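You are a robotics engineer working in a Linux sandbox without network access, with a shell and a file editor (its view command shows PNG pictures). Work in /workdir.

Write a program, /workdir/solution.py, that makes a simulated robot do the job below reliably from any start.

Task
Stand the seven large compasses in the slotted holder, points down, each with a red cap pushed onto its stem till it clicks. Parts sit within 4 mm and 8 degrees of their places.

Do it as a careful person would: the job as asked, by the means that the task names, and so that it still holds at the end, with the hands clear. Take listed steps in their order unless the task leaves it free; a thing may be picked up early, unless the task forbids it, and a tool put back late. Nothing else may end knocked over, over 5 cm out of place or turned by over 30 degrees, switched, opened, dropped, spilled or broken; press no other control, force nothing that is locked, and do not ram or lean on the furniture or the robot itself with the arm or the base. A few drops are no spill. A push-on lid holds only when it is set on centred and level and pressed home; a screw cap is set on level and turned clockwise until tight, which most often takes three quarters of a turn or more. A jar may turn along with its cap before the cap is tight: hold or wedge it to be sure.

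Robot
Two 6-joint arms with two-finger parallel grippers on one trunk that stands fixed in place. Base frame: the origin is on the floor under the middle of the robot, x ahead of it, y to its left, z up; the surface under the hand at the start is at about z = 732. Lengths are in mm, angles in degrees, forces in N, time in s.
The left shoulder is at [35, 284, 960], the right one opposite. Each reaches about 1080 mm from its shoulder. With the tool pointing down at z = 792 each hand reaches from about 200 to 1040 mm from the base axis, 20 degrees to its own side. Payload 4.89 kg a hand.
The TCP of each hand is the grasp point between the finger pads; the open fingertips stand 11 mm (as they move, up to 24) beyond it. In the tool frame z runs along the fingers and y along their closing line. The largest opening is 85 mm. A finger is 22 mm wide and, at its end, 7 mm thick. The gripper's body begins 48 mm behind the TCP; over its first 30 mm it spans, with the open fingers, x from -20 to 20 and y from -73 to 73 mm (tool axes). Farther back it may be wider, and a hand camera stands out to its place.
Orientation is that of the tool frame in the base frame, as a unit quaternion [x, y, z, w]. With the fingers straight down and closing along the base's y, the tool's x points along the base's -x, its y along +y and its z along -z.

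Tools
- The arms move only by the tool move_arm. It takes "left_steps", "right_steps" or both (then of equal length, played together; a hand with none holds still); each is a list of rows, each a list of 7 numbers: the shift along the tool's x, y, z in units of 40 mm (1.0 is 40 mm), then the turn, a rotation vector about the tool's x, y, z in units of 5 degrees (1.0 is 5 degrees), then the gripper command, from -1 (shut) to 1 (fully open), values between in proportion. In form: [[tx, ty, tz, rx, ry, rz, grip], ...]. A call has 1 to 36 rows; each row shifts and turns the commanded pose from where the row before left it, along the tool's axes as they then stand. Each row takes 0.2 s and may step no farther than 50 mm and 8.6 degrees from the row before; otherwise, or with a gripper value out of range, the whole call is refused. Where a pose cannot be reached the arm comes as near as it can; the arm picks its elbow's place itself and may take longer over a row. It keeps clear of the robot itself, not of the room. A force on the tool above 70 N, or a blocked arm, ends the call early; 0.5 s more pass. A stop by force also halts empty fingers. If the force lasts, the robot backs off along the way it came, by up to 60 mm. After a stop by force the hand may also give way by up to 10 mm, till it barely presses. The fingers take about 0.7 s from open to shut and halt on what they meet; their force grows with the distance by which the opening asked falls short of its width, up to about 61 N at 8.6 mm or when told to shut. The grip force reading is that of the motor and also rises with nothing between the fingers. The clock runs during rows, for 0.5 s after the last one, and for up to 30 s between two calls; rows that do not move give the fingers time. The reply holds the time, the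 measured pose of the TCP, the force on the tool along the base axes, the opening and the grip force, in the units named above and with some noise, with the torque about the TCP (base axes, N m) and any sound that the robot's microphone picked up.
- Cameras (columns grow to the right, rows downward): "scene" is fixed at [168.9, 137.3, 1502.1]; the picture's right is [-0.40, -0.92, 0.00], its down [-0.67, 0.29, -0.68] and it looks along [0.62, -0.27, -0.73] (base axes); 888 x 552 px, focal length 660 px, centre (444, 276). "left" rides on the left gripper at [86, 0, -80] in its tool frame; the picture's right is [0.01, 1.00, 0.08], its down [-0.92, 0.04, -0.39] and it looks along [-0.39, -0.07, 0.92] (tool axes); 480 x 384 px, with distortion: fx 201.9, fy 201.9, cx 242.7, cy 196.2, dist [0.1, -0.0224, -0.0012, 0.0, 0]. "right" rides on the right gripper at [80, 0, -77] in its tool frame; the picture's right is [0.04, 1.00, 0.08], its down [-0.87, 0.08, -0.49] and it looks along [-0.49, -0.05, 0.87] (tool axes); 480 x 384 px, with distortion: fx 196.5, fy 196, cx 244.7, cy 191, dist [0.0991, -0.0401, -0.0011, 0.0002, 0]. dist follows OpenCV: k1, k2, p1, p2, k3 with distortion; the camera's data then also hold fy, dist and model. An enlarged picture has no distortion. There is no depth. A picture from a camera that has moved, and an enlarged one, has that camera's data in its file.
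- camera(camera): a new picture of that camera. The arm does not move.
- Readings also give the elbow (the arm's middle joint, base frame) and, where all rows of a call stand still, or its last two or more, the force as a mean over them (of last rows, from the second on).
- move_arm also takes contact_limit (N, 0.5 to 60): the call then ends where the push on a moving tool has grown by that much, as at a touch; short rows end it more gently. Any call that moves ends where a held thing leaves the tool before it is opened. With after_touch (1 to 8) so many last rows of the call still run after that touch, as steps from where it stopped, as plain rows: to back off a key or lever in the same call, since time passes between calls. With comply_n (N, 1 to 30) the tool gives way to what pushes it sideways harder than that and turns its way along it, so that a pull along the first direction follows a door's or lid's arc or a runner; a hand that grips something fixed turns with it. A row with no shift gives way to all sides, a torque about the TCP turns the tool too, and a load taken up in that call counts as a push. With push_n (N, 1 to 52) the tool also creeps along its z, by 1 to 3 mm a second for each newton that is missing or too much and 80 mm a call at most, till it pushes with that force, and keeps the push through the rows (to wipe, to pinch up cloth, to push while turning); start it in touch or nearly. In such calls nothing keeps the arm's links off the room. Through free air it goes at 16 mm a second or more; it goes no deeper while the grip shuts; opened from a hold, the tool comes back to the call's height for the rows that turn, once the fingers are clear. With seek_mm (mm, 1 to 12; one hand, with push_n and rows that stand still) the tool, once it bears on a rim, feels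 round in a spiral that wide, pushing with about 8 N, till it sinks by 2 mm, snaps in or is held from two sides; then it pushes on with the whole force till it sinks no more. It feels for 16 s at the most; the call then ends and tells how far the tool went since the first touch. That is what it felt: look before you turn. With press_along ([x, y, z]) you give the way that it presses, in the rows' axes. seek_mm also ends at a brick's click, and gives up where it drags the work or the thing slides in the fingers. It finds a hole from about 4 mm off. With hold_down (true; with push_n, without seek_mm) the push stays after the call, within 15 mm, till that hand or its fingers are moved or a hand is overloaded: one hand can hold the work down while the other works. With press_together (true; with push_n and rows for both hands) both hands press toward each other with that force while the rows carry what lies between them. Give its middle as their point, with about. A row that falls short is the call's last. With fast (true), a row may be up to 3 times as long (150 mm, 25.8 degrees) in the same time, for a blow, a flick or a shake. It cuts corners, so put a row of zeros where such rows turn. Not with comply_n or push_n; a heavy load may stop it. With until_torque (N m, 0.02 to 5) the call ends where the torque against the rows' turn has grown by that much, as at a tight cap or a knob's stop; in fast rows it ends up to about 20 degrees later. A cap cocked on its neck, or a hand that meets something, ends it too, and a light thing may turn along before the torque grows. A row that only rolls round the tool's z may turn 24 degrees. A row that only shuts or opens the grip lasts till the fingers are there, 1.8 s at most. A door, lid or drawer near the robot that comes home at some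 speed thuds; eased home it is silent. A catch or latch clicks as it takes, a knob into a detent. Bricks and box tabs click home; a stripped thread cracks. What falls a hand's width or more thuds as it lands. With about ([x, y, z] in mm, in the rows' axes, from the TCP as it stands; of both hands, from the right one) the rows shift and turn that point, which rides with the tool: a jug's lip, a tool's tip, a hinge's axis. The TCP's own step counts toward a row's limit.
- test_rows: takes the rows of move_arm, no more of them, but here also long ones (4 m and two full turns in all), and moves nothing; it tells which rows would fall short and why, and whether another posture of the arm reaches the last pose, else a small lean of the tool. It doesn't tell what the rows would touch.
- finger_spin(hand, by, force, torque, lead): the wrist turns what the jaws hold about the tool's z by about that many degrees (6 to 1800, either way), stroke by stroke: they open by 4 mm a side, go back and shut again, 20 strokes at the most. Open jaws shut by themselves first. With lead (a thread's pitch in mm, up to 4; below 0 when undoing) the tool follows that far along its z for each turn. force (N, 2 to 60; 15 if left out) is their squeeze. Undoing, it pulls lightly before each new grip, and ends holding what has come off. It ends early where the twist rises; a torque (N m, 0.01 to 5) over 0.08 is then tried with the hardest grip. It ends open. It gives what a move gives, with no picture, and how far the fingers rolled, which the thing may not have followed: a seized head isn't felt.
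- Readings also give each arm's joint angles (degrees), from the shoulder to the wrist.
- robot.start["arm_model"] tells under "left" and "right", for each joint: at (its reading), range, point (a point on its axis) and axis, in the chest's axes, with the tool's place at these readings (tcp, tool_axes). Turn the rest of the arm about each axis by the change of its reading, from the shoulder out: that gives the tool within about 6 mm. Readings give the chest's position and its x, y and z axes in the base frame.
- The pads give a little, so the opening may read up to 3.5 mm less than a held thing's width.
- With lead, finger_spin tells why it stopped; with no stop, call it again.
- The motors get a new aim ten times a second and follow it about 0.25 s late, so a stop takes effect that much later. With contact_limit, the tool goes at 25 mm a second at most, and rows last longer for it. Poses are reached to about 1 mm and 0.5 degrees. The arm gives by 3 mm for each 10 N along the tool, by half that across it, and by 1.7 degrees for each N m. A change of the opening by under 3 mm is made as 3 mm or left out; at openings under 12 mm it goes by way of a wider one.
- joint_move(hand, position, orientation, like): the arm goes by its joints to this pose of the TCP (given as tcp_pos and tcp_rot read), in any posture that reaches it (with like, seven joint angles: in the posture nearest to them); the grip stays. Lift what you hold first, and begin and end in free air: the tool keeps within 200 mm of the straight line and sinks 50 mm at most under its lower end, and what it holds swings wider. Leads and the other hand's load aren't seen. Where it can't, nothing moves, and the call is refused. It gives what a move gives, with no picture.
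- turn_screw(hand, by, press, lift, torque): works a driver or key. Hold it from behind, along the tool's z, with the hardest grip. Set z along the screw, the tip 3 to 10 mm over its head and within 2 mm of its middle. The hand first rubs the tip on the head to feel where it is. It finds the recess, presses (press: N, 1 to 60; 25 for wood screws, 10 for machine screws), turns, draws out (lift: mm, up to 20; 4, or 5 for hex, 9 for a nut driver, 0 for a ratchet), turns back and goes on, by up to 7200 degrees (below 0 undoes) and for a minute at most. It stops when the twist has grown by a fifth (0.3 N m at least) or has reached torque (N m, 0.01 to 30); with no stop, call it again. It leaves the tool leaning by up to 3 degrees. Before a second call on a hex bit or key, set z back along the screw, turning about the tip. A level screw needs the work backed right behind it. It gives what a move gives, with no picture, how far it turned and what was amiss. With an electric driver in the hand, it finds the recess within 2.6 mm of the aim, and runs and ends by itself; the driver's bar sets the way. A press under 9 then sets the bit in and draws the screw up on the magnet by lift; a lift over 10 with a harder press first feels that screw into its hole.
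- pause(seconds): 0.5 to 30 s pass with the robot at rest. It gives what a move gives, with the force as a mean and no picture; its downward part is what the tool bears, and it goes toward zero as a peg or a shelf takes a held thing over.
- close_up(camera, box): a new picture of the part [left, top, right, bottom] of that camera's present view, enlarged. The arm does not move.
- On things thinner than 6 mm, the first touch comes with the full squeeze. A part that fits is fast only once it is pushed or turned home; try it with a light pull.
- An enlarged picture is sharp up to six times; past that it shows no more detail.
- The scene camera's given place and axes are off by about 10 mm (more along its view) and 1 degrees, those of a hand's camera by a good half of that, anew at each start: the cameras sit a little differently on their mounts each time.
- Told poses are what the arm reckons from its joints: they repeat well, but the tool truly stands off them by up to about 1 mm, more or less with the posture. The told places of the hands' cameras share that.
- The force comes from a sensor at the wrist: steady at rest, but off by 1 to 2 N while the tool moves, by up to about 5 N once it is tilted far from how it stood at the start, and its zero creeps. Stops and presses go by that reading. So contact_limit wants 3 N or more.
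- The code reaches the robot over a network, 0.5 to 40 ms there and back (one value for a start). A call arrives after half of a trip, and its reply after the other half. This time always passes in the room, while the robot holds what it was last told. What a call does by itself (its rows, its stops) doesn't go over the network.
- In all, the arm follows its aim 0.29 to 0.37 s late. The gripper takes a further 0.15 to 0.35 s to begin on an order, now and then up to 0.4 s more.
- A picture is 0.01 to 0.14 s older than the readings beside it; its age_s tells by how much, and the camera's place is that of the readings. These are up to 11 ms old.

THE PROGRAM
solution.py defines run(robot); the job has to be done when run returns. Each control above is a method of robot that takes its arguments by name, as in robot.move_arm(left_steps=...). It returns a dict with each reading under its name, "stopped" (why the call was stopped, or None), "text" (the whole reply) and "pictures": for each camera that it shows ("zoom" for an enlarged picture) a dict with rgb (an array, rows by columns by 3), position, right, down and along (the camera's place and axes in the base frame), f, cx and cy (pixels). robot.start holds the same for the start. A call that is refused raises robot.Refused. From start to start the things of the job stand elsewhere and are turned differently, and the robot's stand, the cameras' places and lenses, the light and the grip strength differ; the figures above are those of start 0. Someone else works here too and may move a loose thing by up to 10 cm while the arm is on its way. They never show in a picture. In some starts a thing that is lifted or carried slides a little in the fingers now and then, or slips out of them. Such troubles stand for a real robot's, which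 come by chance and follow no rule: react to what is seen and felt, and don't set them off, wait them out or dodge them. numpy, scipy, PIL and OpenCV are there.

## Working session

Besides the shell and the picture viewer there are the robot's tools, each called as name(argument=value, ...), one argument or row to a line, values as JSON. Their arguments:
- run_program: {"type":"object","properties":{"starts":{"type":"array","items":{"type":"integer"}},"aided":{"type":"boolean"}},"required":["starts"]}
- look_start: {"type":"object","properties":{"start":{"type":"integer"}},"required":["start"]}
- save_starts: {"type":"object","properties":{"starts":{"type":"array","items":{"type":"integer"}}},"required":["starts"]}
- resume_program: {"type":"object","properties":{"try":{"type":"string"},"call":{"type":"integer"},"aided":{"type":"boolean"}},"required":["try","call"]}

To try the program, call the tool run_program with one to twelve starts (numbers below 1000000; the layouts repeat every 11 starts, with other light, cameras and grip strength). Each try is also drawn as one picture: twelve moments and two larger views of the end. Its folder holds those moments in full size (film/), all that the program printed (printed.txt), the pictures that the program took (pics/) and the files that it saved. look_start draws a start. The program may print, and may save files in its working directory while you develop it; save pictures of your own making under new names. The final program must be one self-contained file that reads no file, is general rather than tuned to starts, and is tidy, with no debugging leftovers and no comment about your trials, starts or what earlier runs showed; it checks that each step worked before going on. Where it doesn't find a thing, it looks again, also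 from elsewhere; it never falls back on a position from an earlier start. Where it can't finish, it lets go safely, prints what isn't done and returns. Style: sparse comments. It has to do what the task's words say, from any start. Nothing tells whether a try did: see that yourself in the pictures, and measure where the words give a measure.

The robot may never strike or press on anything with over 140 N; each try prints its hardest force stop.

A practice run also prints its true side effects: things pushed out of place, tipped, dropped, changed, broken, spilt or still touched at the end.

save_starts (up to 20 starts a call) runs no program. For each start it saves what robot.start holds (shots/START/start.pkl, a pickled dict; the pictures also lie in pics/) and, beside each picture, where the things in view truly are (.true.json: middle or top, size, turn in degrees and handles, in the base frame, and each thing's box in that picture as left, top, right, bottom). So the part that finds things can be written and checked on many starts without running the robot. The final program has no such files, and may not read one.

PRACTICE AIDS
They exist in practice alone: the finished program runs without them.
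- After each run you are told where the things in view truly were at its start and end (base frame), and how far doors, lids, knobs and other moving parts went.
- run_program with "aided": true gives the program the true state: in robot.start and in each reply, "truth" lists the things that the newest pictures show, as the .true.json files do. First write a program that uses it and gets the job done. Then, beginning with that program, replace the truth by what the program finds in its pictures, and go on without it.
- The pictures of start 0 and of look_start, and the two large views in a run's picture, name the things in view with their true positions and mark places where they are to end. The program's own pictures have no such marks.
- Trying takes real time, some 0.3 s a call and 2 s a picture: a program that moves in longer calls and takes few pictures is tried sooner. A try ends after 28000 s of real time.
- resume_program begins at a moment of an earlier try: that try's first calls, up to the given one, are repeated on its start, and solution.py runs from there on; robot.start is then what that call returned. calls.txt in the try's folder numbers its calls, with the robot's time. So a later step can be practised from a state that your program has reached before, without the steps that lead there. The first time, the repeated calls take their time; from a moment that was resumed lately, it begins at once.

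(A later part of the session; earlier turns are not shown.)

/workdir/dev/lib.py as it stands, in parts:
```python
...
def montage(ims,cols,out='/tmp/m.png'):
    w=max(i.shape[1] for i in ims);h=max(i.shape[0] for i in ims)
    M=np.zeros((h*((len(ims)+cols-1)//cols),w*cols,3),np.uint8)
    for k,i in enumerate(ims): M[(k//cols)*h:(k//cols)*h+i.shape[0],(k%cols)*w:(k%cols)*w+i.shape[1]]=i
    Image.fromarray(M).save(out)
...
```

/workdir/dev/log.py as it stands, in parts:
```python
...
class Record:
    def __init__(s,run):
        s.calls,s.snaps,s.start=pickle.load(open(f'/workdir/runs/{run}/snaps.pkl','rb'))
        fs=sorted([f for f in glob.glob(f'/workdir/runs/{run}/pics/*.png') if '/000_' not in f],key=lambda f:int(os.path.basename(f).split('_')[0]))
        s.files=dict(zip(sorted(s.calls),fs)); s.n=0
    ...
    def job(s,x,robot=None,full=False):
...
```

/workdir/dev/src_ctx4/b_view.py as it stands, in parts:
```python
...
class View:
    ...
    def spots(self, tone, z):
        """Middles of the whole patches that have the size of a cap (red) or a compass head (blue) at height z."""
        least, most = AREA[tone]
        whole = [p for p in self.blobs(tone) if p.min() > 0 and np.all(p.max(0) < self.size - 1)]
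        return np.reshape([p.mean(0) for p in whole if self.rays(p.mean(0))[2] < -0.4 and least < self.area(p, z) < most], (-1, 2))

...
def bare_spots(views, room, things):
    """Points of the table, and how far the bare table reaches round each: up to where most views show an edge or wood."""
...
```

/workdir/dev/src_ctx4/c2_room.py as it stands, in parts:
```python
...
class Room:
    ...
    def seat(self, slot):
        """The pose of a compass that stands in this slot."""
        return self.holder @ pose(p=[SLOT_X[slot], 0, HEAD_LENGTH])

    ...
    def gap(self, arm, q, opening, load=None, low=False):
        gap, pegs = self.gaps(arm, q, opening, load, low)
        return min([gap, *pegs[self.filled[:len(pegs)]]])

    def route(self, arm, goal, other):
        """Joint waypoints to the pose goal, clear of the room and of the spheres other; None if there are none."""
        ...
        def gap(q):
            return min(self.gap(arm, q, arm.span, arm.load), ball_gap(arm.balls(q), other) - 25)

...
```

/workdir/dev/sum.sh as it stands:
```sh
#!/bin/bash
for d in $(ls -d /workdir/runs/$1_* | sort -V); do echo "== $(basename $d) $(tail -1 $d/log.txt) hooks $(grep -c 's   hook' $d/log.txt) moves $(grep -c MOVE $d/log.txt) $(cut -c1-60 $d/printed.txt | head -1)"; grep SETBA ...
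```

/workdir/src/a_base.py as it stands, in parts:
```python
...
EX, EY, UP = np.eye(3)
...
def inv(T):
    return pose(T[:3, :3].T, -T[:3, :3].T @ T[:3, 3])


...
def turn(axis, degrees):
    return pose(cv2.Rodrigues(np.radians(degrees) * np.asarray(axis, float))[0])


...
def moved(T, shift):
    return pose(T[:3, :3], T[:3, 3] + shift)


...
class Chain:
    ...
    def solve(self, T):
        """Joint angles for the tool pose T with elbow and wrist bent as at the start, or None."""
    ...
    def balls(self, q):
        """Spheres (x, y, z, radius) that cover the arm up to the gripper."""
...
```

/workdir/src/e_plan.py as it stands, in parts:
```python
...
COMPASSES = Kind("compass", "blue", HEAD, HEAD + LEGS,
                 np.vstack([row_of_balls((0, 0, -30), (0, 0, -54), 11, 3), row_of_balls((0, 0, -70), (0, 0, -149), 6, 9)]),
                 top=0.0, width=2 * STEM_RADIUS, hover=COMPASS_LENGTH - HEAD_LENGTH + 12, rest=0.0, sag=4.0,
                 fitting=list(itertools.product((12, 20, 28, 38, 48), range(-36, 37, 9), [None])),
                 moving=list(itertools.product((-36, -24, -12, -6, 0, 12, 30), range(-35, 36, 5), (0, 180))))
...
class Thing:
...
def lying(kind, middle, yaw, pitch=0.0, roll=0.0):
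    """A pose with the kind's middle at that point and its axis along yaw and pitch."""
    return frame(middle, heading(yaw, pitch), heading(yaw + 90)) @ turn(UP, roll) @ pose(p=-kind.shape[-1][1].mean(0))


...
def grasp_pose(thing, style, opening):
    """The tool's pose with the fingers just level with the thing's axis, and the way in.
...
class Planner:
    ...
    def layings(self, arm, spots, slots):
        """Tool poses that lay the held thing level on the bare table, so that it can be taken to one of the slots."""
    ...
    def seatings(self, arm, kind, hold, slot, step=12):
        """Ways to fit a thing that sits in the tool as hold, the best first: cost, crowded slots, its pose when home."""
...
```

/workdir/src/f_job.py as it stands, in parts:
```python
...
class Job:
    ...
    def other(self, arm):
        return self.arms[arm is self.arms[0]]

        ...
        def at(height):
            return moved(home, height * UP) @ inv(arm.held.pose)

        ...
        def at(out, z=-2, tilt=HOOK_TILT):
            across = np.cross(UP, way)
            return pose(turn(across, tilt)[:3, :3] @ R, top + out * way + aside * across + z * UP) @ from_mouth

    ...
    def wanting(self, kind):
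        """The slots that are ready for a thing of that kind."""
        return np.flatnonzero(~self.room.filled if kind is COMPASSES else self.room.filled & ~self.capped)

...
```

run_program(
  starts=[17,18,19,20,21,13,15],
  aided=true,
)

```text
start 17: the program did not end by itself; ended at 190 s after 119 calls; force stops 0; side effects: batch compass7 is still touched; picture: runs/030_start17/film.png
truly, at the start (base frame, mm): large compass middle [1023.0, -168.0, 758.0], turned 175.0 degrees; large compass middle [976.0, -160.0, 758.0], turned 2.0 degrees; large compass middle [918.0, -126.0, 758.0], turned 179.0 degrees; large compass middle [879.0, -147.0, 758.0], turned -176.0 degrees; large compass middle [842.0, -149.0, 758.0], turned -12.0 degrees; large compass middle [801.0, -137.0, 758.0], turned 170.0 degrees; large compass middle [764.0, -124.0, 758.0], turned 171.0 degrees; red cap middle [666.0, -5.0, 743.0], turned 92.0 degrees; red cap middle [567.0, -111.0, 749.0], turned 143.0 degrees; red cap middle [425.0, -253.0, 743.0], turned -115.0 degrees; red cap middle [600.0, -31.0, 743.0], turned -31.0 degrees; red cap middle [610.0, -221.0, 743.0], turned 28.0 degrees; red cap middle [695.0, -209.0, 743.0], turned 170.0 degrees; red cap middle [600.0, 68.0, 743.0], turned 2.0 degrees; leaflet middle [641.0, -451.0, 867.0], turned 176.0 degrees; peg board middle [580.0, -138.0, 744.0], turned 177.0 degrees
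truly, at the end (base frame, mm): large compass middle [1023.0, -168.0, 758.0], turned 175.0 degrees; large compass middle [577.0, -277.0, 829.0], turned -4.0 degrees; large compass middle [624.0, -278.0, 829.0], turned -179.0 degrees; large compass middle [879.0, -147.0, 758.0], turned -176.0 degrees; large compass middle [842.0, -149.0, 758.0], turned -12.0 degrees; large compass middle [801.0, -137.0, 758.0], turned 170.0 degrees; large compass middle [766.0, -121.0, 802.0], turned 171.0 degrees; red cap middle [666.0, -5.0, 743.0], turned 92.0 degrees; red cap middle [567.0, -111.0, 749.0], turned 143.0 degrees; red cap middle [425.0, -253.0, 743.0], turned -115.0 degrees; red cap middle [600.0, -31.0, 743.0], turned -31.0 degrees; red cap middle [610.0, -221.0, 743.0], turned 28.0 degrees; red cap middle [695.0, -209.0, 743.0], turned 170.0 degrees; red cap middle [600.0, 68.0, 743.0], turned 2.0 degrees; pencil leg middle [766.0, -93.0, 802.0], turned to 0.1 degrees (shut 0.0, open 60.0); pencil leg middle [802.0, -110.0, 758.0], turned to 0.0 degrees (shut 0.0, open 60.0)
truly, parts that move: pencil leg turns from 0 (shut) to 60 (open) degrees: -0 at the start, -0 to -0 on the way, -0 at the end; pencil leg turns from 0 (shut) to 60 (open) degrees: 0 at the start, 0 to 0 on the way, 0 at the end; pencil leg turns from 0 (shut) to 60 (open) degrees: 0 at the start, 0 to 0 on the way, 0 at the end; pencil leg turns from 0 (shut) to 60 (open) degrees: 0 at the start, 0 to 0 on the way, 0 at the end; pencil leg turns from 0 (shut) to 60 (open) degrees: 0 at the start, 0 to 0 on the way, 0 at the end; pencil leg turns from 0 (shut) to 60 (open) degrees: 0 at the start, 0 to 0 on the way, 0 at the end; pencil leg turns from 0 (shut) to 60 (open) degrees: 0 at the start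, 0 to 0 on the way, 0 at the end; pencil leg turns from 0 (shut) to 60 (open) degrees: 0 at the start, 0 to 0 on the way, 0 at the end

start 18: the program ran to its end; ended at 1850 s after 1196 calls; force stops 0; side effects: none; picture: runs/030_start18/film.png
truly, at the start (base frame, mm): large compass middle [1048.0, -234.0, 752.0], turned 155.0 degrees; large compass middle [1012.0, -212.0, 752.0], turned -22.0 degrees; large compass middle [971.0, -190.0, 752.0], turned 160.0 degrees; large compass middle [929.0, -181.0, 752.0], turned 159.0 degrees; large compass middle [886.0, -178.0, 752.0], turned -15.0 degrees; large compass middle [855.0, -147.0, 752.0], turned 147.0 degrees; large compass middle [809.0, -148.0, 752.0], turned 148.0 degrees; red cap middle [676.0, -248.0, 743.0], turned 170.0 degrees; red cap middle [445.0, -132.0, 737.0], turned -71.0 degrees; red cap middle [618.0, -117.0, 737.0], turned -13.0 degrees; red cap middle [612.0, -162.0, 737.0], turned 20.0 degrees; red cap middle [717.0, -191.0, 737.0], turned 120.0 degrees; red cap middle [712.0, -58.0, 737.0], turned 20.0 degrees; red cap middle [538.0, -290.0, 743.0], turned 155.0 degrees; leaflet middle [801.0, -537.0, 864.0], turned -179.0 degrees; peg board middle [599.0, -245.0, 738.0], turned -155.0 degrees
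truly, at the end (base frame, mm): large compass middle [830.0, -353.0, 822.0], turned -178.0 degrees; large compass middle [784.0, -356.0, 822.0], turned 2.0 degrees; large compass middle [739.0, -358.0, 822.0], turned -178.0 degrees; large compass middle [948.0, -184.0, 752.0], turned 148.0 degrees; large compass middle [873.0, -351.0, 822.0], turned 1.0 degrees; large compass middle [650.0, -364.0, 822.0], turned -173.0 degrees; large compass middle [694.0, -361.0, 822.0], turned -174.0 degrees; red cap middle [676.0, -248.0, 743.0], turned 170.0 degrees; red cap middle [445.0, -132.0, 737.0], turned -71.0 degrees; red cap middle [618.0, -117.0, 737.0], turned -13.0 degrees; red cap middle [612.0, -162.0, 737.0], turned 20.0 degrees; red cap middle [717.0, -191.0, 737.0], turned 120.0 degrees; red cap middle [712.0, -58.0, 737.0], turned 20.0 degrees; red cap middle [538.0, -290.0, 743.0], turned 155.0 degrees; pencil leg middle [645.0, -365.0, 796.0], turned to 0.0 degrees (shut 0.0, open 60.0); pencil leg middle [690.0, -362.0, 796.0], turned to 0.0 degrees (shut 0.0, open 60.0)
truly, parts that move: pencil leg turns from 0 (shut) to 60 (open) degrees: -0 at the start, -0 to -0 on the way, 0 at the end; pencil leg turns from 0 (shut) to 60 (open) degrees: 0 at the start, 0 to 0 on the way, 0 at the end; pencil leg turns from 0 (shut) to 60 (open) degrees: -0 at the start, -0 to 0.4 on the way, 0.4 at the end; pencil leg turns from 0 (shut) to 60 (open) degrees: 0 at the start, 0 to 0 on the way, 0 at the end; pencil leg turns from 0 (shut) to 60 (open) degrees: 0 at the start, 0 to 0 on the way, 0 at the end; pencil leg turns from 0 (shut) to 60 (open) degrees: -0 at the start, -0 to -0 on the way, 0 at the end; pencil leg turns from 0 (shut) to 60 (open) degrees: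 0 at the start, 0 to 0 on the way, 0 at the end; pencil leg turns from 0 (shut) to 60 (open) degrees: 0 at the start, 0 to 0 on the way, 0 at the end
Not done: 1 slots are empty, 7 caps are not clicked on and 0 compasses stand askew (the holder was not found).

start 19: the program ran to its end; ended at 1032 s after 626 calls; force stops 0; side effects: none; picture: runs/030_start19/film.png
truly, at the start (base frame, mm): large compass middle [773.0, 225.0, 742.0], turned -96.0 degrees; large compass middle [743.0, 173.0, 742.0], turned 89.0 degrees; large compass middle [724.0, 141.0, 742.0], turned -97.0 degrees; large compass middle [737.0, 102.0, 742.0], turned -102.0 degrees; large compass middle [748.0, 47.0, 742.0], turned 87.0 degrees; large compass middle [726.0, -4.0, 742.0], turned -106.0 degrees; large compass middle [734.0, -52.0, 742.0], turned -99.0 degrees; red cap middle [903.0, -245.0, 726.0], turned -117.0 degrees; red cap middle [813.0, -245.0, 731.0], turned -143.0 degrees; red cap middle [869.0, -127.0, 726.0], turned -73.0 degrees; red cap middle [654.0, -293.0, 726.0], turned -102.0 degrees; red cap middle [701.0, -346.0, 726.0], turned 45.0 degrees; red cap middle [718.0, -87.0, 726.0], turned 172.0 degrees; red cap middle [795.0, -132.0, 731.0], turned 172.0 degrees; pencil leg middle [717.0, 178.0, 742.0], turned to 0.0 degrees (shut 0.0, open 60.0); pencil leg middle [696.0, 140.0, 742.0], turned to -0.0 degrees (shut 0.0, open 60.0)
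truly, at the end (base frame, mm): large compass middle [956.0, 11.0, 812.0], turned -91.0 degrees; large compass middle [952.0, -124.0, 812.0], turned 86.0 degrees; large compass middle [951.0, -79.0, 812.0], turned -91.0 degrees; large compass middle [953.0, -34.0, 812.0], turned -92.0 degrees; large compass middle [958.0, 100.0, 812.0], turned 89.0 degrees; large compass middle [949.0, -169.0, 812.0], turned -92.0 degrees; large compass middle [956.0, 55.0, 812.0], turned -92.0 degrees; red cap middle [956.0, 11.0, 882.0], turned -158.0 degrees; red cap middle [952.0, -124.0, 882.0], turned -135.0 degrees; red cap middle [958.0, 100.0, 882.0], turned 168.0 degrees; red cap middle [953.0, -34.0, 882.0], turned -158.0 degrees; red cap middle [951.0, -79.0, 882.0], turned -101.0 degrees; red cap middle [956.0, 55.0, 882.0], turned -158.0 degrees; red cap middle [949.0, -169.0, 882.0], turned -126.0 degrees
truly, parts that move: pencil leg turns from 0 (shut) to 60 (open) degrees: 0 at the start, 0 to 0 on the way, 0 at the end; pencil leg turns from 0 (shut) to 60 (open) degrees: -0 at the start, -0 to -0 on the way, -0 at the end; pencil leg turns from 0 (shut) to 60 (open) degrees: -0 at the start, -0 to -0 on the way, 0 at the end; pencil leg turns from 0 (shut) to 60 (open) degrees: 0 at the start, 0 to 0 on the way, 0 at the end; pencil leg turns from 0 (shut) to 60 (open) degrees: -0 at the start, -0 to -0 on the way, 0 at the end; pencil leg turns from 0 (shut) to 60 (open) degrees: 0 at the start, 0 to 0 on the way, 0 at the end; pencil leg turns from 0 (shut) to 60 (open) degrees: -0 at the start, -0 to -0 on the way, 0 at the end; pencil leg turns from 0 (shut) to 60 (open) degrees: 0 at the start, 0 to 0 on the way, 0 at the end
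Done: seven compasses stand in the holder, each with its cap clicked on.

start 20: the program ran to its end; ended at 1354 s after 774 calls; force stops 0; side effects: none; picture: runs/030_start20/film.png
truly, at the start (base frame, mm): large compass middle [1014.0, -180.0, 754.0], turned 148.0 degrees; large compass middle [983.0, -169.0, 754.0], turned -42.0 degrees; large compass middle [929.0, -146.0, 754.0], turned 151.0 degrees; large compass middle [907.0, -123.0, 754.0], turned 141.0 degrees; large compass middle [855.0, -104.0, 754.0], turned -27.0 degrees; large compass middle [816.0, -75.0, 754.0], turned 146.0 degrees; large compass middle [775.0, -61.0, 754.0], turned 145.0 degrees; red cap middle [476.0, 58.0, 738.0], turned -86.0 degrees; red cap middle [573.0, -23.0, 738.0], turned -156.0 degrees; red cap middle [613.0, 94.0, 738.0], turned 57.0 degrees; red cap middle [534.0, -190.0, 738.0], turned 155.0 degrees; red cap middle [413.0, -205.0, 738.0], turned 111.0 degrees; red cap middle [505.0, 28.0, 738.0], turned 110.0 degrees; red cap middle [828.0, 33.0, 738.0], turned 148.0 degrees; leaflet middle [646.0, -423.0, 867.0], turned -175.0 degrees; peg board middle [558.0, -108.0, 739.0], turned -180.0 degrees
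truly, at the end (base frame, mm): large compass middle [754.0, -260.0, 824.0], turned -180.0 degrees; large compass middle [844.0, -259.0, 824.0], turned 0.0 degrees; large compass middle [617.0, -260.0, 824.0], turned 179.0 degrees; large compass middle [798.0, -260.0, 824.0], turned -178.0 degrees; large compass middle [663.0, -260.0, 824.0], turned 0.0 degrees; large compass middle [708.0, -261.0, 824.0], turned -179.0 degrees; large compass middle [574.0, -260.0, 824.0], turned -180.0 degrees; red cap middle [754.0, -260.0, 894.0], turned 82.0 degrees; red cap middle [574.0, -260.0, 894.0], turned 69.0 degrees; red cap middle [663.0, -260.0, 894.0], turned 68.0 degrees; red cap middle [798.0, -260.0, 894.0], turned 81.0 degrees; red cap middle [708.0, -261.0, 894.0], turned 55.0 degrees; red cap middle [844.0, -259.0, 894.0], turned 103.0 degrees; red cap middle [617.0, -260.0, 894.0], turned 53.0 degrees; pencil leg middle [569.0, -260.0, 797.0], turned to 0.0 degrees (shut 0.0, open 60.0); pencil leg middle [613.0, -259.0, 797.0], turned to 0.1 degrees (shut 0.0, open 60.0)
truly, parts that move: pencil leg turns from 0 (shut) to 60 (open) degrees: 0 at the start, 0 to 0 on the way, 0 at the end; pencil leg turns from 0 (shut) to 60 (open) degrees: 0 at the start, 0 to 0 on the way, 0 at the end; pencil leg turns from 0 (shut) to 60 (open) degrees: 0 at the start, 0 to 0.2 on the way, 0 at the end; pencil leg turns from 0 (shut) to 60 (open) degrees: 0 at the start, 0 to 0 on the way, 0 at the end; pencil leg turns from 0 (shut) to 60 (open) degrees: 0 at the start, 0 to 0 on the way, 0 at the end; pencil leg turns from 0 (shut) to 60 (open) degrees: 0 at the start, 0 to 0 on the way, 0 at the end; pencil leg turns from 0 (shut) to 60 (open) degrees: 0 at the start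, 0 to 0 on the way, 0 at the end; pencil leg turns from 0 (shut) to 60 (open) degrees: 0 at the start, 0 to 0 on the way, 0 at the end
Done: seven compasses stand in the holder, each with its cap clicked on.

start 21: the program ran to its end; ended at 1075 s after 615 calls; force stops 0; side effects: none; picture: runs/030_start21/film.png
truly, at the start (base frame, mm): large compass middle [980.0, -40.0, 753.0], turned -171.0 degrees; large compass middle [942.0, -56.0, 752.0], turned 0.0 degrees; large compass middle [903.0, -66.0, 752.0], turned 173.0 degrees; large compass middle [858.0, -58.0, 752.0], turned -179.0 degrees; large compass middle [809.0, -66.0, 752.0], turned 6.0 degrees; large compass middle [773.0, -51.0, 753.0], turned -176.0 degrees; large compass middle [715.0, -73.0, 752.0], turned 172.0 degrees; red cap middle [627.0, -186.0, 736.0], turned 17.0 degrees; red cap middle [709.0, -198.0, 736.0], turned 178.0 degrees; red cap middle [444.0, -35.0, 736.0], turned 152.0 degrees; red cap middle [541.0, -54.0, 742.0], turned -98.0 degrees; red cap middle [435.0, -168.0, 736.0], turned 67.0 degrees; red cap middle [659.0, 29.0, 736.0], turned -104.0 degrees; red cap middle [467.0, -281.0, 736.0], turned 64.0 degrees; peg board middle [586.0, -59.0, 737.0], turned -177.0 degrees; pencil leg middle [714.0, -46.0, 753.0], turned to -0.0 degrees (shut 0.0, open 60.0)
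truly, at the end (base frame, mm): large compass middle [572.0, -264.0, 822.0], turned -180.0 degrees; large compass middle [662.0, -262.0, 822.0], turned 0.0 degrees; large compass middle [754.0, -261.0, 822.0], turned -179.0 degrees; large compass middle [843.0, -261.0, 822.0], turned 180.0 degrees; large compass middle [708.0, -261.0, 822.0], turned 1.0 degrees; large compass middle [619.0, -262.0, 822.0], turned -180.0 degrees; large compass middle [798.0, -261.0, 822.0], turned 179.0 degrees; red cap middle [754.0, -261.0, 893.0], turned 78.0 degrees; red cap middle [843.0, -261.0, 893.0], turned 74.0 degrees; red cap middle [708.0, -261.0, 893.0], turned 77.0 degrees; red cap middle [572.0, -264.0, 893.0], turned 122.0 degrees; red cap middle [662.0, -262.0, 893.0], turned 62.0 degrees; red cap middle [619.0, -262.0, 893.0], turned 67.0 degrees; red cap middle [798.0, -261.0, 893.0], turned 111.0 degrees; pencil leg middle [568.0, -264.0, 795.0], turned to -0.0 degrees (shut 0.0, open 60.0); pencil leg middle [614.0, -262.0, 795.0], turned to 0.0 degrees (shut 0.0, open 60.0)
truly, parts that move: pencil leg turns from 0 (shut) to 60 (open) degrees: -0 at the start, -0 to 0.1 on the way, -0 at the end; pencil leg turns from 0 (shut) to 60 (open) degrees: 0 at the start, 0 to 0 on the way, 0 at the end; pencil leg turns from 0 (shut) to 60 (open) degrees: -0 at the start, -0 to -0 on the way, 0 at the end; pencil leg turns from 0 (shut) to 60 (open) degrees: -0 at the start, -0 to -0 on the way, 0 at the end; pencil leg turns from 0 (shut) to 60 (open) degrees: -0 at the start, -0 to -0 on the way, 0 at the end; pencil leg turns from 0 (shut) to 60 (open) degrees: 0 at the start, 0 to 0 on the way, 0 at the end; pencil leg turns from 0 (shut) to 60 (open) degrees: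 -0 at the start, -0 to -0 on the way, -0 at the end; pencil leg turns from 0 (shut) to 60 (open) degrees: 0.1 at the start, 0.1 to 0.1 on the way, 0.1 at the end
Done: seven compasses stand in the holder, each with its cap clicked on.

start 13: the program ran to its end; ended at 1432 s after 832 calls; force stops 0; side effects: none; picture: runs/030_start13/film.png
truly, at the start (base frame, mm): large compass middle [1015.0, -58.0, 757.0], turned 175.0 degrees; large compass middle [984.0, -39.0, 757.0], turned -17.0 degrees; large compass middle [935.0, -41.0, 757.0], turned 164.0 degrees; large compass middle [899.0, -28.0, 757.0], turned 167.0 degrees; large compass middle [867.0, -9.0, 757.0], turned -20.0 degrees; large compass middle [827.0, 4.0, 757.0], turned 163.0 degrees; large compass middle [788.0, 17.0, 757.0], turned 161.0 degrees; red cap middle [617.0, -82.0, 741.0], turned -50.0 degrees; red cap middle [510.0, -251.0, 741.0], turned -8.0 degrees; red cap middle [710.0, -142.0, 741.0], turned -104.0 degrees; red cap middle [523.0, -20.0, 741.0], turned -27.0 degrees; red cap middle [699.0, -122.0, 741.0], turned 131.0 degrees; red cap middle [590.0, -132.0, 741.0], turned 97.0 degrees; red cap middle [650.0, -119.0, 741.0], turned -58.0 degrees; peg board middle [641.0, 38.0, 742.0], turned 21.0 degrees; leaflet middle [865.0, -353.0, 876.0], turned -180.0 degrees
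truly, at the end (base frame, mm): large compass middle [755.0, -193.0, 827.0], turned -174.0 degrees; large compass middle [845.0, -181.0, 827.0], turned 5.0 degrees; large compass middle [800.0, -188.0, 827.0], turned -174.0 degrees; large compass middle [889.0, -177.0, 827.0], turned -174.0 degrees; large compass middle [709.0, -197.0, 827.0], turned 2.0 degrees; large compass middle [665.0, -202.0, 827.0], turned -174.0 degrees; large compass middle [621.0, -207.0, 827.0], turned -174.0 degrees; red cap middle [755.0, -193.0, 897.0], turned 83.0 degrees; red cap middle [800.0, -188.0, 897.0], turned 105.0 degrees; red cap middle [889.0, -177.0, 897.0], turned 74.0 degrees; red cap middle [665.0, -202.0, 897.0], turned 84.0 degrees; red cap middle [621.0, -207.0, 897.0], turned 180.0 degrees; red cap middle [709.0, -197.0, 897.0], turned 69.0 degrees; red cap middle [845.0, -181.0, 897.0], turned 15.0 degrees; pencil leg middle [617.0, -207.0, 800.0], turned to 0.0 degrees (shut 0.0, open 60.0); pencil leg middle [661.0, -202.0, 800.0], turned to 0.0 degrees (shut 0.0, open 60.0)
truly, parts that move: pencil leg turns from 0 (shut) to 60 (open) degrees: -0 at the start, -0 to -0 on the way, 0 at the end; pencil leg turns from 0 (shut) to 60 (open) degrees: -0 at the start, -0 to -0 on the way, -0 at the end; pencil leg turns from 0 (shut) to 60 (open) degrees: -0 at the start, -0 to -0 on the way, 0 at the end; pencil leg turns from 0 (shut) to 60 (open) degrees: 0 at the start, 0 to 0 on the way, 0 at the end; pencil leg turns from 0 (shut) to 60 (open) degrees: 0 at the start, 0 to 0 on the way, 0 at the end; pencil leg turns from 0 (shut) to 60 (open) degrees: 0 at the start, 0 to 0 on the way, 0 at the end; pencil leg turns from 0 (shut) to 60 (open) degrees: -0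 at the start, -0 to -0 on the way, -0 at the end; pencil leg turns from 0 (shut) to 60 (open) degrees: 0 at the start, 0 to 0 on the way, 0 at the end
Done: seven compasses stand in the holder, each with its cap clicked on.

start 15: the program ran to its end; ended at 1657 s after 1098 calls; force stops 0; side effects: none; picture: runs/030_start15/film.png
truly, at the start (base frame, mm): large compass middle [1023.0, -137.0, 756.0], turned -178.0 degrees; large compass middle [987.0, -117.0, 759.0], turned -2.0 degrees; large compass middle [951.0, -124.0, 759.0], turned 171.0 degrees; large compass middle [901.0, -115.0, 759.0], turned 179.0 degrees; large compass middle [851.0, -123.0, 759.0], turned 5.0 degrees; large compass middle [815.0, -114.0, 759.0], turned 180.0 degrees; large compass middle [768.0, -91.0, 759.0], turned -178.0 degrees; red cap middle [675.0, -36.0, 743.0], turned -171.0 degrees; red cap middle [613.0, -58.0, 743.0], turned 50.0 degrees; red cap middle [694.0, -91.0, 743.0], turned 1.0 degrees; red cap middle [527.0, -51.0, 743.0], turned 50.0 degrees; red cap middle [629.0, -257.0, 747.0], turned 122.0 degrees; red cap middle [530.0, -95.0, 743.0], turned 114.0 degrees; red cap middle [523.0, -344.0, 743.0], turned 127.0 degrees; peg board middle [513.0, -153.0, 744.0], turned -178.0 degrees; leaflet middle [770.0, -456.0, 863.0], turned 179.0 degrees
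truly, at the end (base frame, mm): large compass middle [868.0, -294.0, 829.0], turned -180.0 degrees; large compass middle [599.0, -292.0, 829.0], turned 4.0 degrees; large compass middle [778.0, -294.0, 829.0], turned 180.0 degrees; large compass middle [823.0, -294.0, 829.0], turned -179.0 degrees; large compass middle [688.0, -293.0, 829.0], turned -1.0 degrees; large compass middle [642.0, -293.0, 829.0], turned -180.0 degrees; large compass middle [732.0, -293.0, 829.0], turned 177.0 degrees; red cap middle [732.0, -293.0, 900.0], turned 1.0 degrees; red cap middle [642.0, -293.0, 900.0], turned 71.0 degrees; red cap middle [778.0, -294.0, 900.0], turned 90.0 degrees; red cap middle [599.0, -292.0, 900.0], turned 77.0 degrees; red cap middle [629.0, -257.0, 747.0], turned 122.0 degrees; red cap middle [530.0, -95.0, 743.0], turned 114.0 degrees; red cap middle [688.0, -293.0, 900.0], turned 78.0 degrees; pencil leg middle [603.0, -291.0, 802.0], turned to 0.0 degrees (shut 0.0, open 60.0); pencil leg middle [637.0, -293.0, 802.0], turned to 0.0 degrees (shut 0.0, open 60.0)
truly, parts that move: pencil leg turns from 0 (shut) to 60 (open) degrees: 0 at the start, 0 to 0 on the way, 0 at the end; pencil leg turns from 0 (shut) to 60 (open) degrees: 0 at the start, 0 to 0 on the way, 0 at the end; pencil leg turns from 0 (shut) to 60 (open) degrees: 0 at the start, 0 to 0 on the way, 0 at the end; pencil leg turns from 0 (shut) to 60 (open) degrees: 0 at the start, 0 to 0 on the way, 0 at the end; pencil leg turns from 0 (shut) to 60 (open) degrees: 0 at the start, 0 to 0 on the way, 0 at the end; pencil leg turns from 0 (shut) to 60 (open) degrees: -0 at the start, -0 to -0 on the way, 0 at the end; pencil leg turns from 0 (shut) to 60 (open) degrees: 0 at the start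, 0 to 0 on the way, 0 at the end; pencil leg turns from 0 (shut) to 60 (open) degrees: 0 at the start, 0 to 0 on the way, 0 at the end
Not done: 0 slots are empty, 2 caps are not clicked on and 1 compasses stand askew (the cap is no longer where it was).
```

```bash
cd /workdir && dev/sum.sh 030
```

```text
== 030_start13 c832 1432s real 1305 hooks 14 moves 6 Done: seven compasses stand in the holder, each with its cap
c467 878s  no room to tilt the cap [cap_on hook]
== 030_start15 c1098 1656s real 1381 hooks 11 moves 6 Not done: 0 slots are empty, 2 caps are not clicked on and 1
c184 315s  no room for the fingers [fit_one take]
c335 531s  the cap is no longer where it was [w refresh]
c601 938s  the cap has shifted in the fingers [w cap_on]
c707 1105s  no room for the fingers [fit_one take]
c800 1246s  no room for the fingers [fit_one take]
c857 1324s  the cap is no longer where it was [w refresh]
== 030_start17 c119 190s   held [r] [0.86] [0.83] [-0.65 -1.72 -0.10 2.75 -0.83 0.70] hooks 0 moves 1 
== 030_start18 c1196 1849s real 1803 hooks 0 moves 26 Not done: 1 slots are empty, 7 caps are not clicked on and 0
== 030_start19 c626 1032s real 911 hooks 9 moves 1 Done: seven compasses stand in the holder, each with its cap
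== 030_start20 c774 1354s real 1206 hooks 14 moves 5 Done: seven compasses stand in the holder, each with its cap
== 030_start21 c615 1075s real 957 hooks 8 moves 2 Done: seven compasses stand in the holder, each with its cap
```

```bash
cd /workdir && cat runs/030_start17/printed.txt; ls -l --time-style=full-iso runs/030_start17 | awk '{print $7,$9}'; tail -7 runs/030_start17/log.txt | cut -c1-200; tail -3 runs/030_start17/calls.txt; grep -E "PLAN|MOVE|put down|holder |leaflet" runs/030_start18/log.txt | head -36 | cut -c1-160
```

```text
 
00:00:00.000000000 calls.txt
05:05:42.458764539 film
00:00:00.000000000 film.png
05:04:20.729394089 k0084.jpg
05:05:06.747495404 k0109.jpg
05:05:24.638763787 log.txt
05:05:24.541443141 pics
05:02:08.602786175 printed.txt
05:02:08.311951747 solution.py
c109 170s   inspect 0 [s r l] [0.49 0.86 0.51] [nan 0.79 0.51] [-1.14 0.81 0.67 -0.67 -1.07 0.80] true -3.49
c109 170s     cap [0.29 0.00 0.00] [0.00 0.00 0.00] [0.00 0.00 -7.00 0.00 0.00 0.00] True False False
c109 170s MOVE [759 -162 756] right [-6 0 0] 0.78 10.78 slot 2
c114 180s   settle compass [752 -201 758] [-0.15 -0.99 -0.01] [0.78 0.96 0.58]
c116 186s take compass right [-6 0 0] 15 depth 8.00 8.18 False [0.30 -0.10 0.40] [-0.04 0.44 -0.18]
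c117 187s   width 4.80 [0.30 -0.20 0.50]
c119 190s   held [r] [0.86] [0.83] [-0.65 -1.72 -0.10 2.75 -0.83 0.70]
117 187.8 s move_arm
118 190.0 s move_arm
119 190.0 s close_up
c24 41s leaflet 8.05 [[-234 -200 0] [230 0 335]] [-0.00 -78.00 0.00 30.00 -0.65 -2.44]
c30 54s holder fit [1.00 1.00 1.00 1.00] [[-0.28 -0.52 -0.16] [-0.53 -0.64 -0.31] [0.10 0.27 0.27] [0.71 0.87 0.16]]
c30 54s holder [785 -356 840] [1.00 0.06 -0.00] 108
c61 66s PLAN [835 -179 751] right [28 9 None] 2.48 2.80 slot 0
c84 119s PLAN [789 -181 751] right [28 9 None] 2.51 3.04 slot 1
c110 165s MOVE [876 -215 751] right [0 0 0] 0.00 10.00 slot 2
c123 201s put down [874 -217 753] -0.20 True
c128 204s MOVE [916 -216 751] right [0 0 0] 0.07 10.07 slot 2
c141 233s put down [914 -218 753] 0.00 True
c146 236s MOVE [959 -227 751] right [0 -5 0] 1.49 11.49 slot 2
c159 266s put down [676 -99.96 741] -1.30 False
c241 332s PLAN [674 -99.88 737] right [38 0 None] 3.46 4.76 slot 2
c264 386s MOVE [998 -249 749] right [0 -10 0] 3.51 13.51 slot 3
c278 424s put down [736 20.12 746] 4.32 False
c283 427s PLAN [732 19.13 739] right [28 0 None] 1.94 5.07 slot 3
c310 474s MOVE [876 -216 750] right [-12 0 180] 4.72 14.72 slot 6
c324 511s put down [876 -214 752] -0.20 True
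c329 515s MOVE [916 -216 750] right [-12 -5 180] 4.78 14.78 slot 6
c343 541s put down [917 -214 752] -0.20 True
c348 545s MOVE [1032 -270 749] right [-6 -25 0] 8.34 18.34 slot 4
c362 583s put down [735 19.51 742] -1.19 False
c439 649s PLAN [732 19.38 738] right [20 0 None] 12.76 16.80 slot 4
c466 702s MOVE [877 -215 750] right [-24 0 0] 9.74 19.74 slot 5
c480 739s put down [675 -101 742] 0.12 False
c486 747s PLAN [674 -101 739] right [48 0 None] 12.34 12.34 slot 5
c513 794s MOVE [917 -217 750] right [-24 -10 0] 10.78 20.78 slot 6
c527 833s put down [915 -216 752] 0.50 True
c532 837s MOVE [916 -215 751] right [12 -15 0] 14.99 24.99 slot 6
c545 871s put down [916 -216 751] 0.30 True
c550 875s MOVE [917 -216 750] right [-24 -15 180] 19.93 29.93 slot 6
c564 912s put down [918 -214 751] 0.40 True
c636 979s MOVE [918 -216 750] right [0 10 0] 25.29 35.29 slot 6
c649 1019s put down [916 -219 752] 0.50 True
c654 1022s MOVE [918 -217 751] right [-6 -20 180] 28.36 38.36 slot 6
c669 1060s put down [920 -215 752] 0.20 True
c674 1063s MOVE [921 -216 751] right [-12 -25 0] 31.01 41.01 slot 6
```

View /workdir/runs/030_start18/film.png

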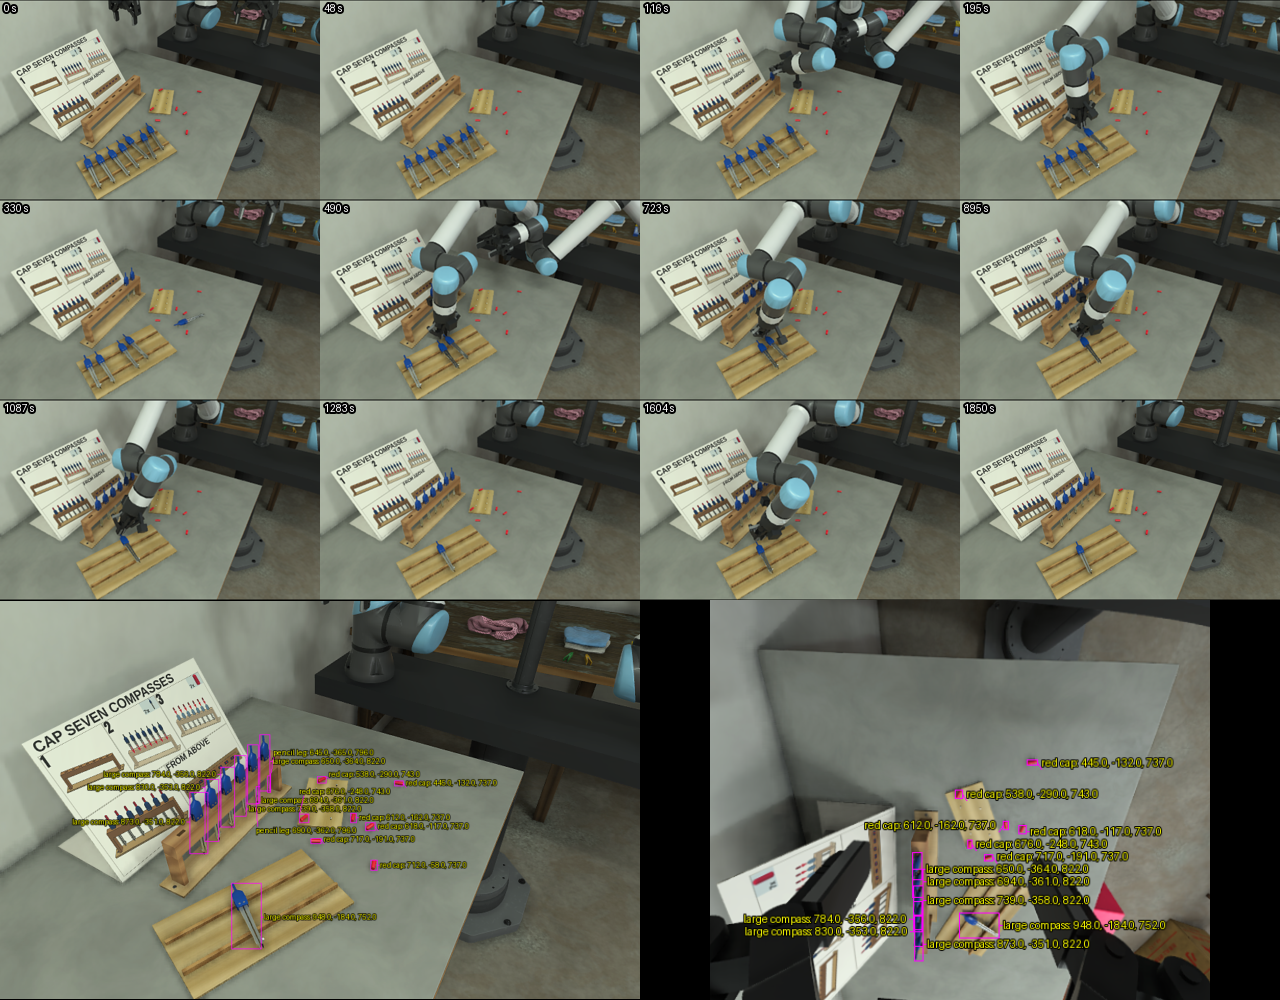

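```bash
cd /workdir && cat > /tmp/a.py <<'E'
exec(open('/workdir/dev/lib.py').read())
R=Record('030_start18')
ims=[]
for n in (115,520):
    x=R.at(n,'put_down'); j,(arm,)=R.job(x,full=True)
    t0=time.time(); spots=bare_spots(j.overview,j.room,j.things); print('spots',time.time()-t0)
    ims.append(cv2.resize(np.dstack([np.clip(spots[...,3]*4,0,255),(spots[...,3]>24)*120,spots[...,3]*0]).astype(np.uint8)[::-1,::-1],None,fx=3,fy=3))
    L=list(itertools.islice(j.wary.layings(arm,spots,j.wanting(COMPASSES)),12)); print(len(L),time.time()-t0)
    for T in L:
        q=arm.chain.solve(moved(T,30*UP))
        print(T[:3,3],T[:3,0],q,j.room.gap(arm,q,arm.span,arm.load),j.room.route(arm,moved(T,30*UP),j.other(arm).balls(j.other(arm).home_joints)) is not None,time.time()-t0)
t=Thing(COMPASSES,lying(COMPASSES,np.array([600,0,740.]),0))
for slot in (4,5,6):
  for a in j.arms:
    print(slot,a.name,[(lean,[round(s[0],1) for s in j.wary.seatings(a,COMPASSES,turn(EY,-4)@inv(moved(grasp_pose(t,(lean,0,None),15)[0],-5*UP))@t.pose,slot)]) for lean in (12,20,28,38,48)])
montage(ims,2)
E
python /tmp/a.py; sed -n '/^def bare_spots/,$p' src/b_view.py
```

```text
spots 4.2050065994262695
12 4.441633939743042
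[ 705.47 -116.51  759.93] [-0.85  0.49 -0.17] [ 16.87  41.96  89.51 138.35  97.28  46.44] -3.097719249849547 False 4.4440598487854
[765.47   3.49 759.93] [-0.85  0.49 -0.17] [ 24.01  54.91  63.45 124.28  98.08  53.59] -3.097719249849547 False 4.446484088897705
[ 677.82 -114.72  759.93] [-0.49  0.85 -0.17] [ 18.58  40.89  89.95 132.85  99.8   78.41] -3.0977192498496606 False 4.448671340942383
[804.53  26.51 759.93] [ 0.85 -0.49 -0.17] [  19.93   68.5    32.7    94.73   82.36 -130.5 ] -3.0977192498496606 False 4.45082950592041
[765.47  33.49 759.93] [-0.85  0.49 -0.17] [ 25.96  57.23  58.7  121.58  98.27  55.55] -3.0977192498496606 False 4.452978849411011
[764.72  27.82 759.93] [-0.85 -0.49 -0.17] [ 22.85  54.19  66.07 130.18  88.76  -7.04] -3.097719249849547 False 4.455124855041504
[734.34   0.76 759.93] [-0.98  0.   -0.17] [ 23.5   49.95  74.38 133.51  93.97  23.18] -3.097719249849547 False 4.45724630355835
[735.47   3.49 759.93] [-0.85  0.49 -0.17] [ 24.93  51.69  69.86 127.34  98.17  54.51] -3.0977192498496606 False 4.459386348724365
[734.34  30.76 759.93] [-0.98  0.   -0.17] [ 25.56  51.97  70.28 131.29  94.3   25.22] -3.097719249849547 False 4.461514711380005
[735.47  33.49 759.93] [-0.85  0.49 -0.17] [ 26.92  53.88  65.39 124.78  98.37  56.52] -3.0977192498496606 False 4.463655471801758
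[734.72  27.82 759.93] [-0.85 -0.49 -0.17] [ 23.74  51.07  72.36 133.37  88.91  -6.17] -3.097719249849547 False 4.465770244598389
[644.34 -29.24 759.93] [-0.98  0.   -0.17] [ 24.23  40.18  93.79 143.11  94.09  23.9 ] -3.0977192498497743 False 4.467893838882446
spots 4.5853235721588135
0 10.577903747558594
4 right [(12, []), (20, []), (28, [np.float64(3.5)]), (38, [np.float64(1.7)]), (48, [np.float64(0.0)])]
4 left [(12, []), (20, []), (28, []), (38, []), (48, [])]
5 right [(12, []), (20, []), (28, [np.float64(3.6)]), (38, [np.float64(1.7)]), (48, [np.float64(0.0)])]
5 left [(12, []), (20, []), (28, []), (38, []), (48, [])]
6 right [(12, []), (20, []), (28, []), (38, []), (48, [])]
6 left [(12, []), (20, []), (28, []), (38, []), (48, [])]
def bare_spots(views, room, things):
    """Points of the table, and how far the bare table reaches round each: up to where most views show an edge or wood."""
    step = 5
    grid = level_grid(room.table, step)
    points, votes = grid.reshape(-1, 3), 0
    for view in views:
        wood, light = (sample(view.tones[k], view.project(grid)) for k in ("wood", "light"))
        bare = (ndimage.gaussian_gradient_magnitude(light, 1) < 0.025) & (wood < 0.06)
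        votes = votes + (view.sees(points) & ~view.hidden(points)) * np.where(bare, 1, -1).ravel()
    free = (votes > 0) & (apply(inv(room.holder), points)[:, 1] > 30)
    for thing in things:
        free &= cdist(flat(points), flat(np.linspace(*thing.ends, 9))).min(1) > 14
    clear = ndimage.distance_transform_edt(np.pad(free.reshape(grid.shape[:2]), 1))[1:-1, 1:-1] * step
    labels, _ = ndimage.label(clear > 10)
    near = labels[(labels > 0) & (norm(grid - room.holder[:3, 3]) < 450)]
    return np.dstack([grid, clear * (labels == np.bincount(near, minlength=1).argmax())])
```

View /tmp/m.png

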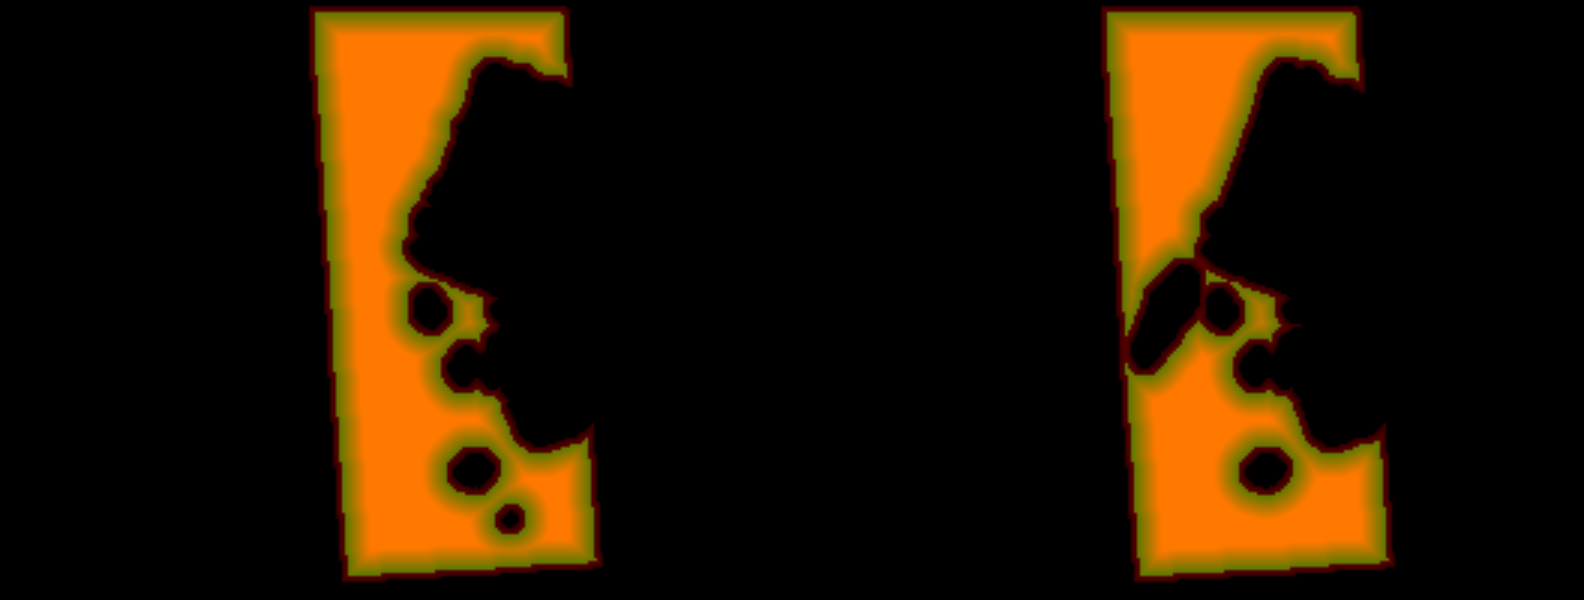

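```bash
cd /workdir && cat > /tmp/a.py <<'E'
exec(open('/workdir/dev/lib.py').read())
t=Thing(COMPASSES,lying(COMPASSES,np.array([600,0,740.]),0))
for run in '024_start11 024_start12 030_start13 024_start14 030_start15 024_start16 021_start6 030_start18 030_start19 030_start20 030_start21'.split():
  if not os.path.exists(f'runs/{run}/snaps.pkl'): run=run.replace('021','023')
  R=Record(run); x=R.snaps[2]; j,_=R.job(x)
  print(run,j.room.holder[:3,3],j.room.leaflet[1][0],j.room.leaflet[2][0])
  for slot in (0,5,6):
    s=''
    for a in j.arms:
      s+=' | '+a.name[0]
      for lean in (12,20,28,38,48,58,70):
        c=''
        for roll in (-18,-9,0,9,18):
            hold=turn(EY,-4)@inv(moved(grasp_pose(t,(lean,roll,None),15)[0],-5*UP))@t.pose
            c+='#' if j.wary.seatings(a,COMPASSES,hold,slot) else '+' if j.planner.seatings(a,COMPASSES,hold,slot) else '.'
        s+=' '+c
    print('  ',slot,s)
  if '18' in run:
    a=j.arms[0]
    for lean in (28,38,48,58):
      hold=turn(EY,-4)@inv(moved(grasp_pose(t,(lean,0,None),15)[0],-5*UP))@t.pose
      for yaw in (0,180):
        T=moved(j.room.seat(6)@turn(UP,yaw)@inv(hold),112*UP); a.chain.limits[2,0]=0; q=a.chain.solve(T)
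        if T[1,2]<0: print(lean,q,a.chain.solve(moved(T,-112*UP)))
E
python /tmp/a.py
```

```text
024_start11 [ 728.33 -282.    838.05] -210.0 234.0
   0  | r .#### .#### +#### ##### ##### ##### ##### | l ##### ##### ##### ##### ##### ##### #####
   5  | r ..#.. .+#.. .##+. ####. ##### ##### ##### | l ##+.. ###.. ###.. ##... ..... ..... .....
   6  | r ..... ..... .##.. ###.. ###.. ###+. ##### | l +.... #.... #.... ..... ..... ..... .....
024_start12 [901.21  -8.9  826.98] -250.0 262.0
   0  | r ##### ##### ##### ##### ##### ##### ##### | l .#### ##### ##### .#### ..### ..... .....
   5  | r ##### ##### ##### ##### ####+ ###.. ..... | l ##### ##### ##### ##### ##### ##### #####
   6  | r ####. ####. ####. ####. ###.. ..... ..... | l ##### ##### ##### ##### ##### ##### #####
030_start13 [ 755.24 -191.71  843.1 ] -162.0 358.0
   0  | r .#### .#### +#### ##### ##### ##### ##### | l ##### ##### ##### ##### ##### ##### #####
   5  | r ..... .+... .#... ##+.. ###.. ###.. ##### | l ####+ ####. ####. ###+. ###.. +.... .....
   6  | r ..... ..... ..... #.... #.... #.... #.### | l ###.. ###.. ###.. ##... +.... ..... .....
024_start14 [ 741.04 -430.66  846.06] -154.0 334.0
   0  | r ...## ..+## ..### ##### ##### ##### ##### | l ##### ##### ##### ####. ###.. ..... .....
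   5  | r ...+. ...#. ..+## ##### ##### ##### ##### | l ..... ..... ..... ..... ..... ..... .....
   6  | r ..... ...+. ..+#. ####. ####. ####+ ##### | l ..... ..... ..... ..... ..... ..... .....
030_start15 [ 732.95 -293.8   845.41] -190.0 266.0
   0  | r .#### .#### +#### ##### ##### ##### ##### | l ##### ##### ##### ##### ##### ##### #####
   5  | r ..#.. .+#.. .##.. ####. ####. ##### ##### | l ##... ##... ##... #.... ..... ..... .....
   6  | r ..... ..... .#... ###.. ###.. ###.. ##### | l ..... ..... ..... ..... ..... ..... .....
024_start16 [ 739.42 -349.47  836.97] -386.0 106.0
   0  | r ..### .+### .#### ##### ##### ##### ##### | l ##### ##### ##### ##### ##### ##### #....
   5  | r ..+.. ..##. ..##. ####. ##### ##### ##### | l ..... ..... ..... ..... ..... ..... .....
   6  | r ..+.. ..#.. ..#.. ###.. ###+. ####. ##### | l ..... ..... ..... ..... ..... ..... .....
023_start6 [ 713.59 -278.05  845.49] -302.0 162.0
   0  | r .#### +#### ##### ##### ##### ##### ##### | l ##### ##### ##### ##### ##### ##### #####
   5  | r .+#.. .+#.. .###. ####. ##### ##### ##### | l ###.. ###.. ###.. ##... #.... ..... .....
   6  | r ..... .+... .##.. ###.. ###.. ####. ##### | l #.... #+... #.... ..... ..... ..... .....
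030_start18 [ 784.93 -356.1   839.72] -234.0 230.0
   0  | r ..+## ..### ..### ##### ##### ##### ##### | l ##### ##### ##### ##### ####. ##+.. .....
   5  | r ..... ..+.. ..#.. ####. ####. ####. ##### | l ..... ..... ..... ..... ..... ..... .....
   6  | r ..... ..... ..... ##... ##... ##... ##.## | l ..... ..... ..... ..... ..... ..... .....
28 [ 10.76  70.97   9.77  69.27 147.27 103.56] [ 10.76  70.36  27.43  86.32 147.27 103.56]
38 [  9.07  68.1   11.86  73.78 137.7   98.32] [  9.07  67.13  30.25  91.2  137.7   98.32]
48 [  6.96  66.17  11.96  75.4  127.92  94.42] [  6.96  64.27  32.19  93.74 127.92  94.42]
58 [  4.49  64.69  11.59  75.74 118.    91.15] [  4.49  61.88  33.63  94.97 118.    91.15]
030_start19 [952.94 -34.45 827.25] -254.0 202.0
   0  | r ##### ##### ##### ##### ##### ##### ##### | l ...## ...## ...## ....# ..... ..... .....
   5  | r ####. ##### ##### ####. ###.. ..... ..... | l ##### ##### ##### ##### ##### ##### .....
   6  | r ###.. ###+. ###.. ###.. #.... ..... ..... | l ##### ##### ##### ##### ##### ##### ...++
030_start20 [ 709.78 -260.07  839.83] -310.0 174.0
   0  | r +#### +#### ##### ##### ##### ##### ##### | l ####+ ##### ##### ##### ##### ##### #####
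   5  | r .+#.. .##.. .##+. ####. ##### ##### ##### | l ####. ####. ###+. ###.. ##... ..... .....
   6  | r .+... .+... .##.. ###.. ###.. ####. ##### | l ##... ##... ##... #.... ..... ..... .....
030_start21 [ 708.15 -262.5   837.93] -98.0 366.0
   0  | r +#### +#### ##### ##### ##### ##### ##### | l ##### ##### ##### ##### ##### ##### #####
   5  | r .+#.. .##.. .###. ####. ##### ##### ##### | l ####. ####. ####. ###.. ##... ..... .....
   6  | r ..... .+... .##.. ###.. ###.. ####. ##### | l ##... ##... ##... #.... ..... ..... .....
```

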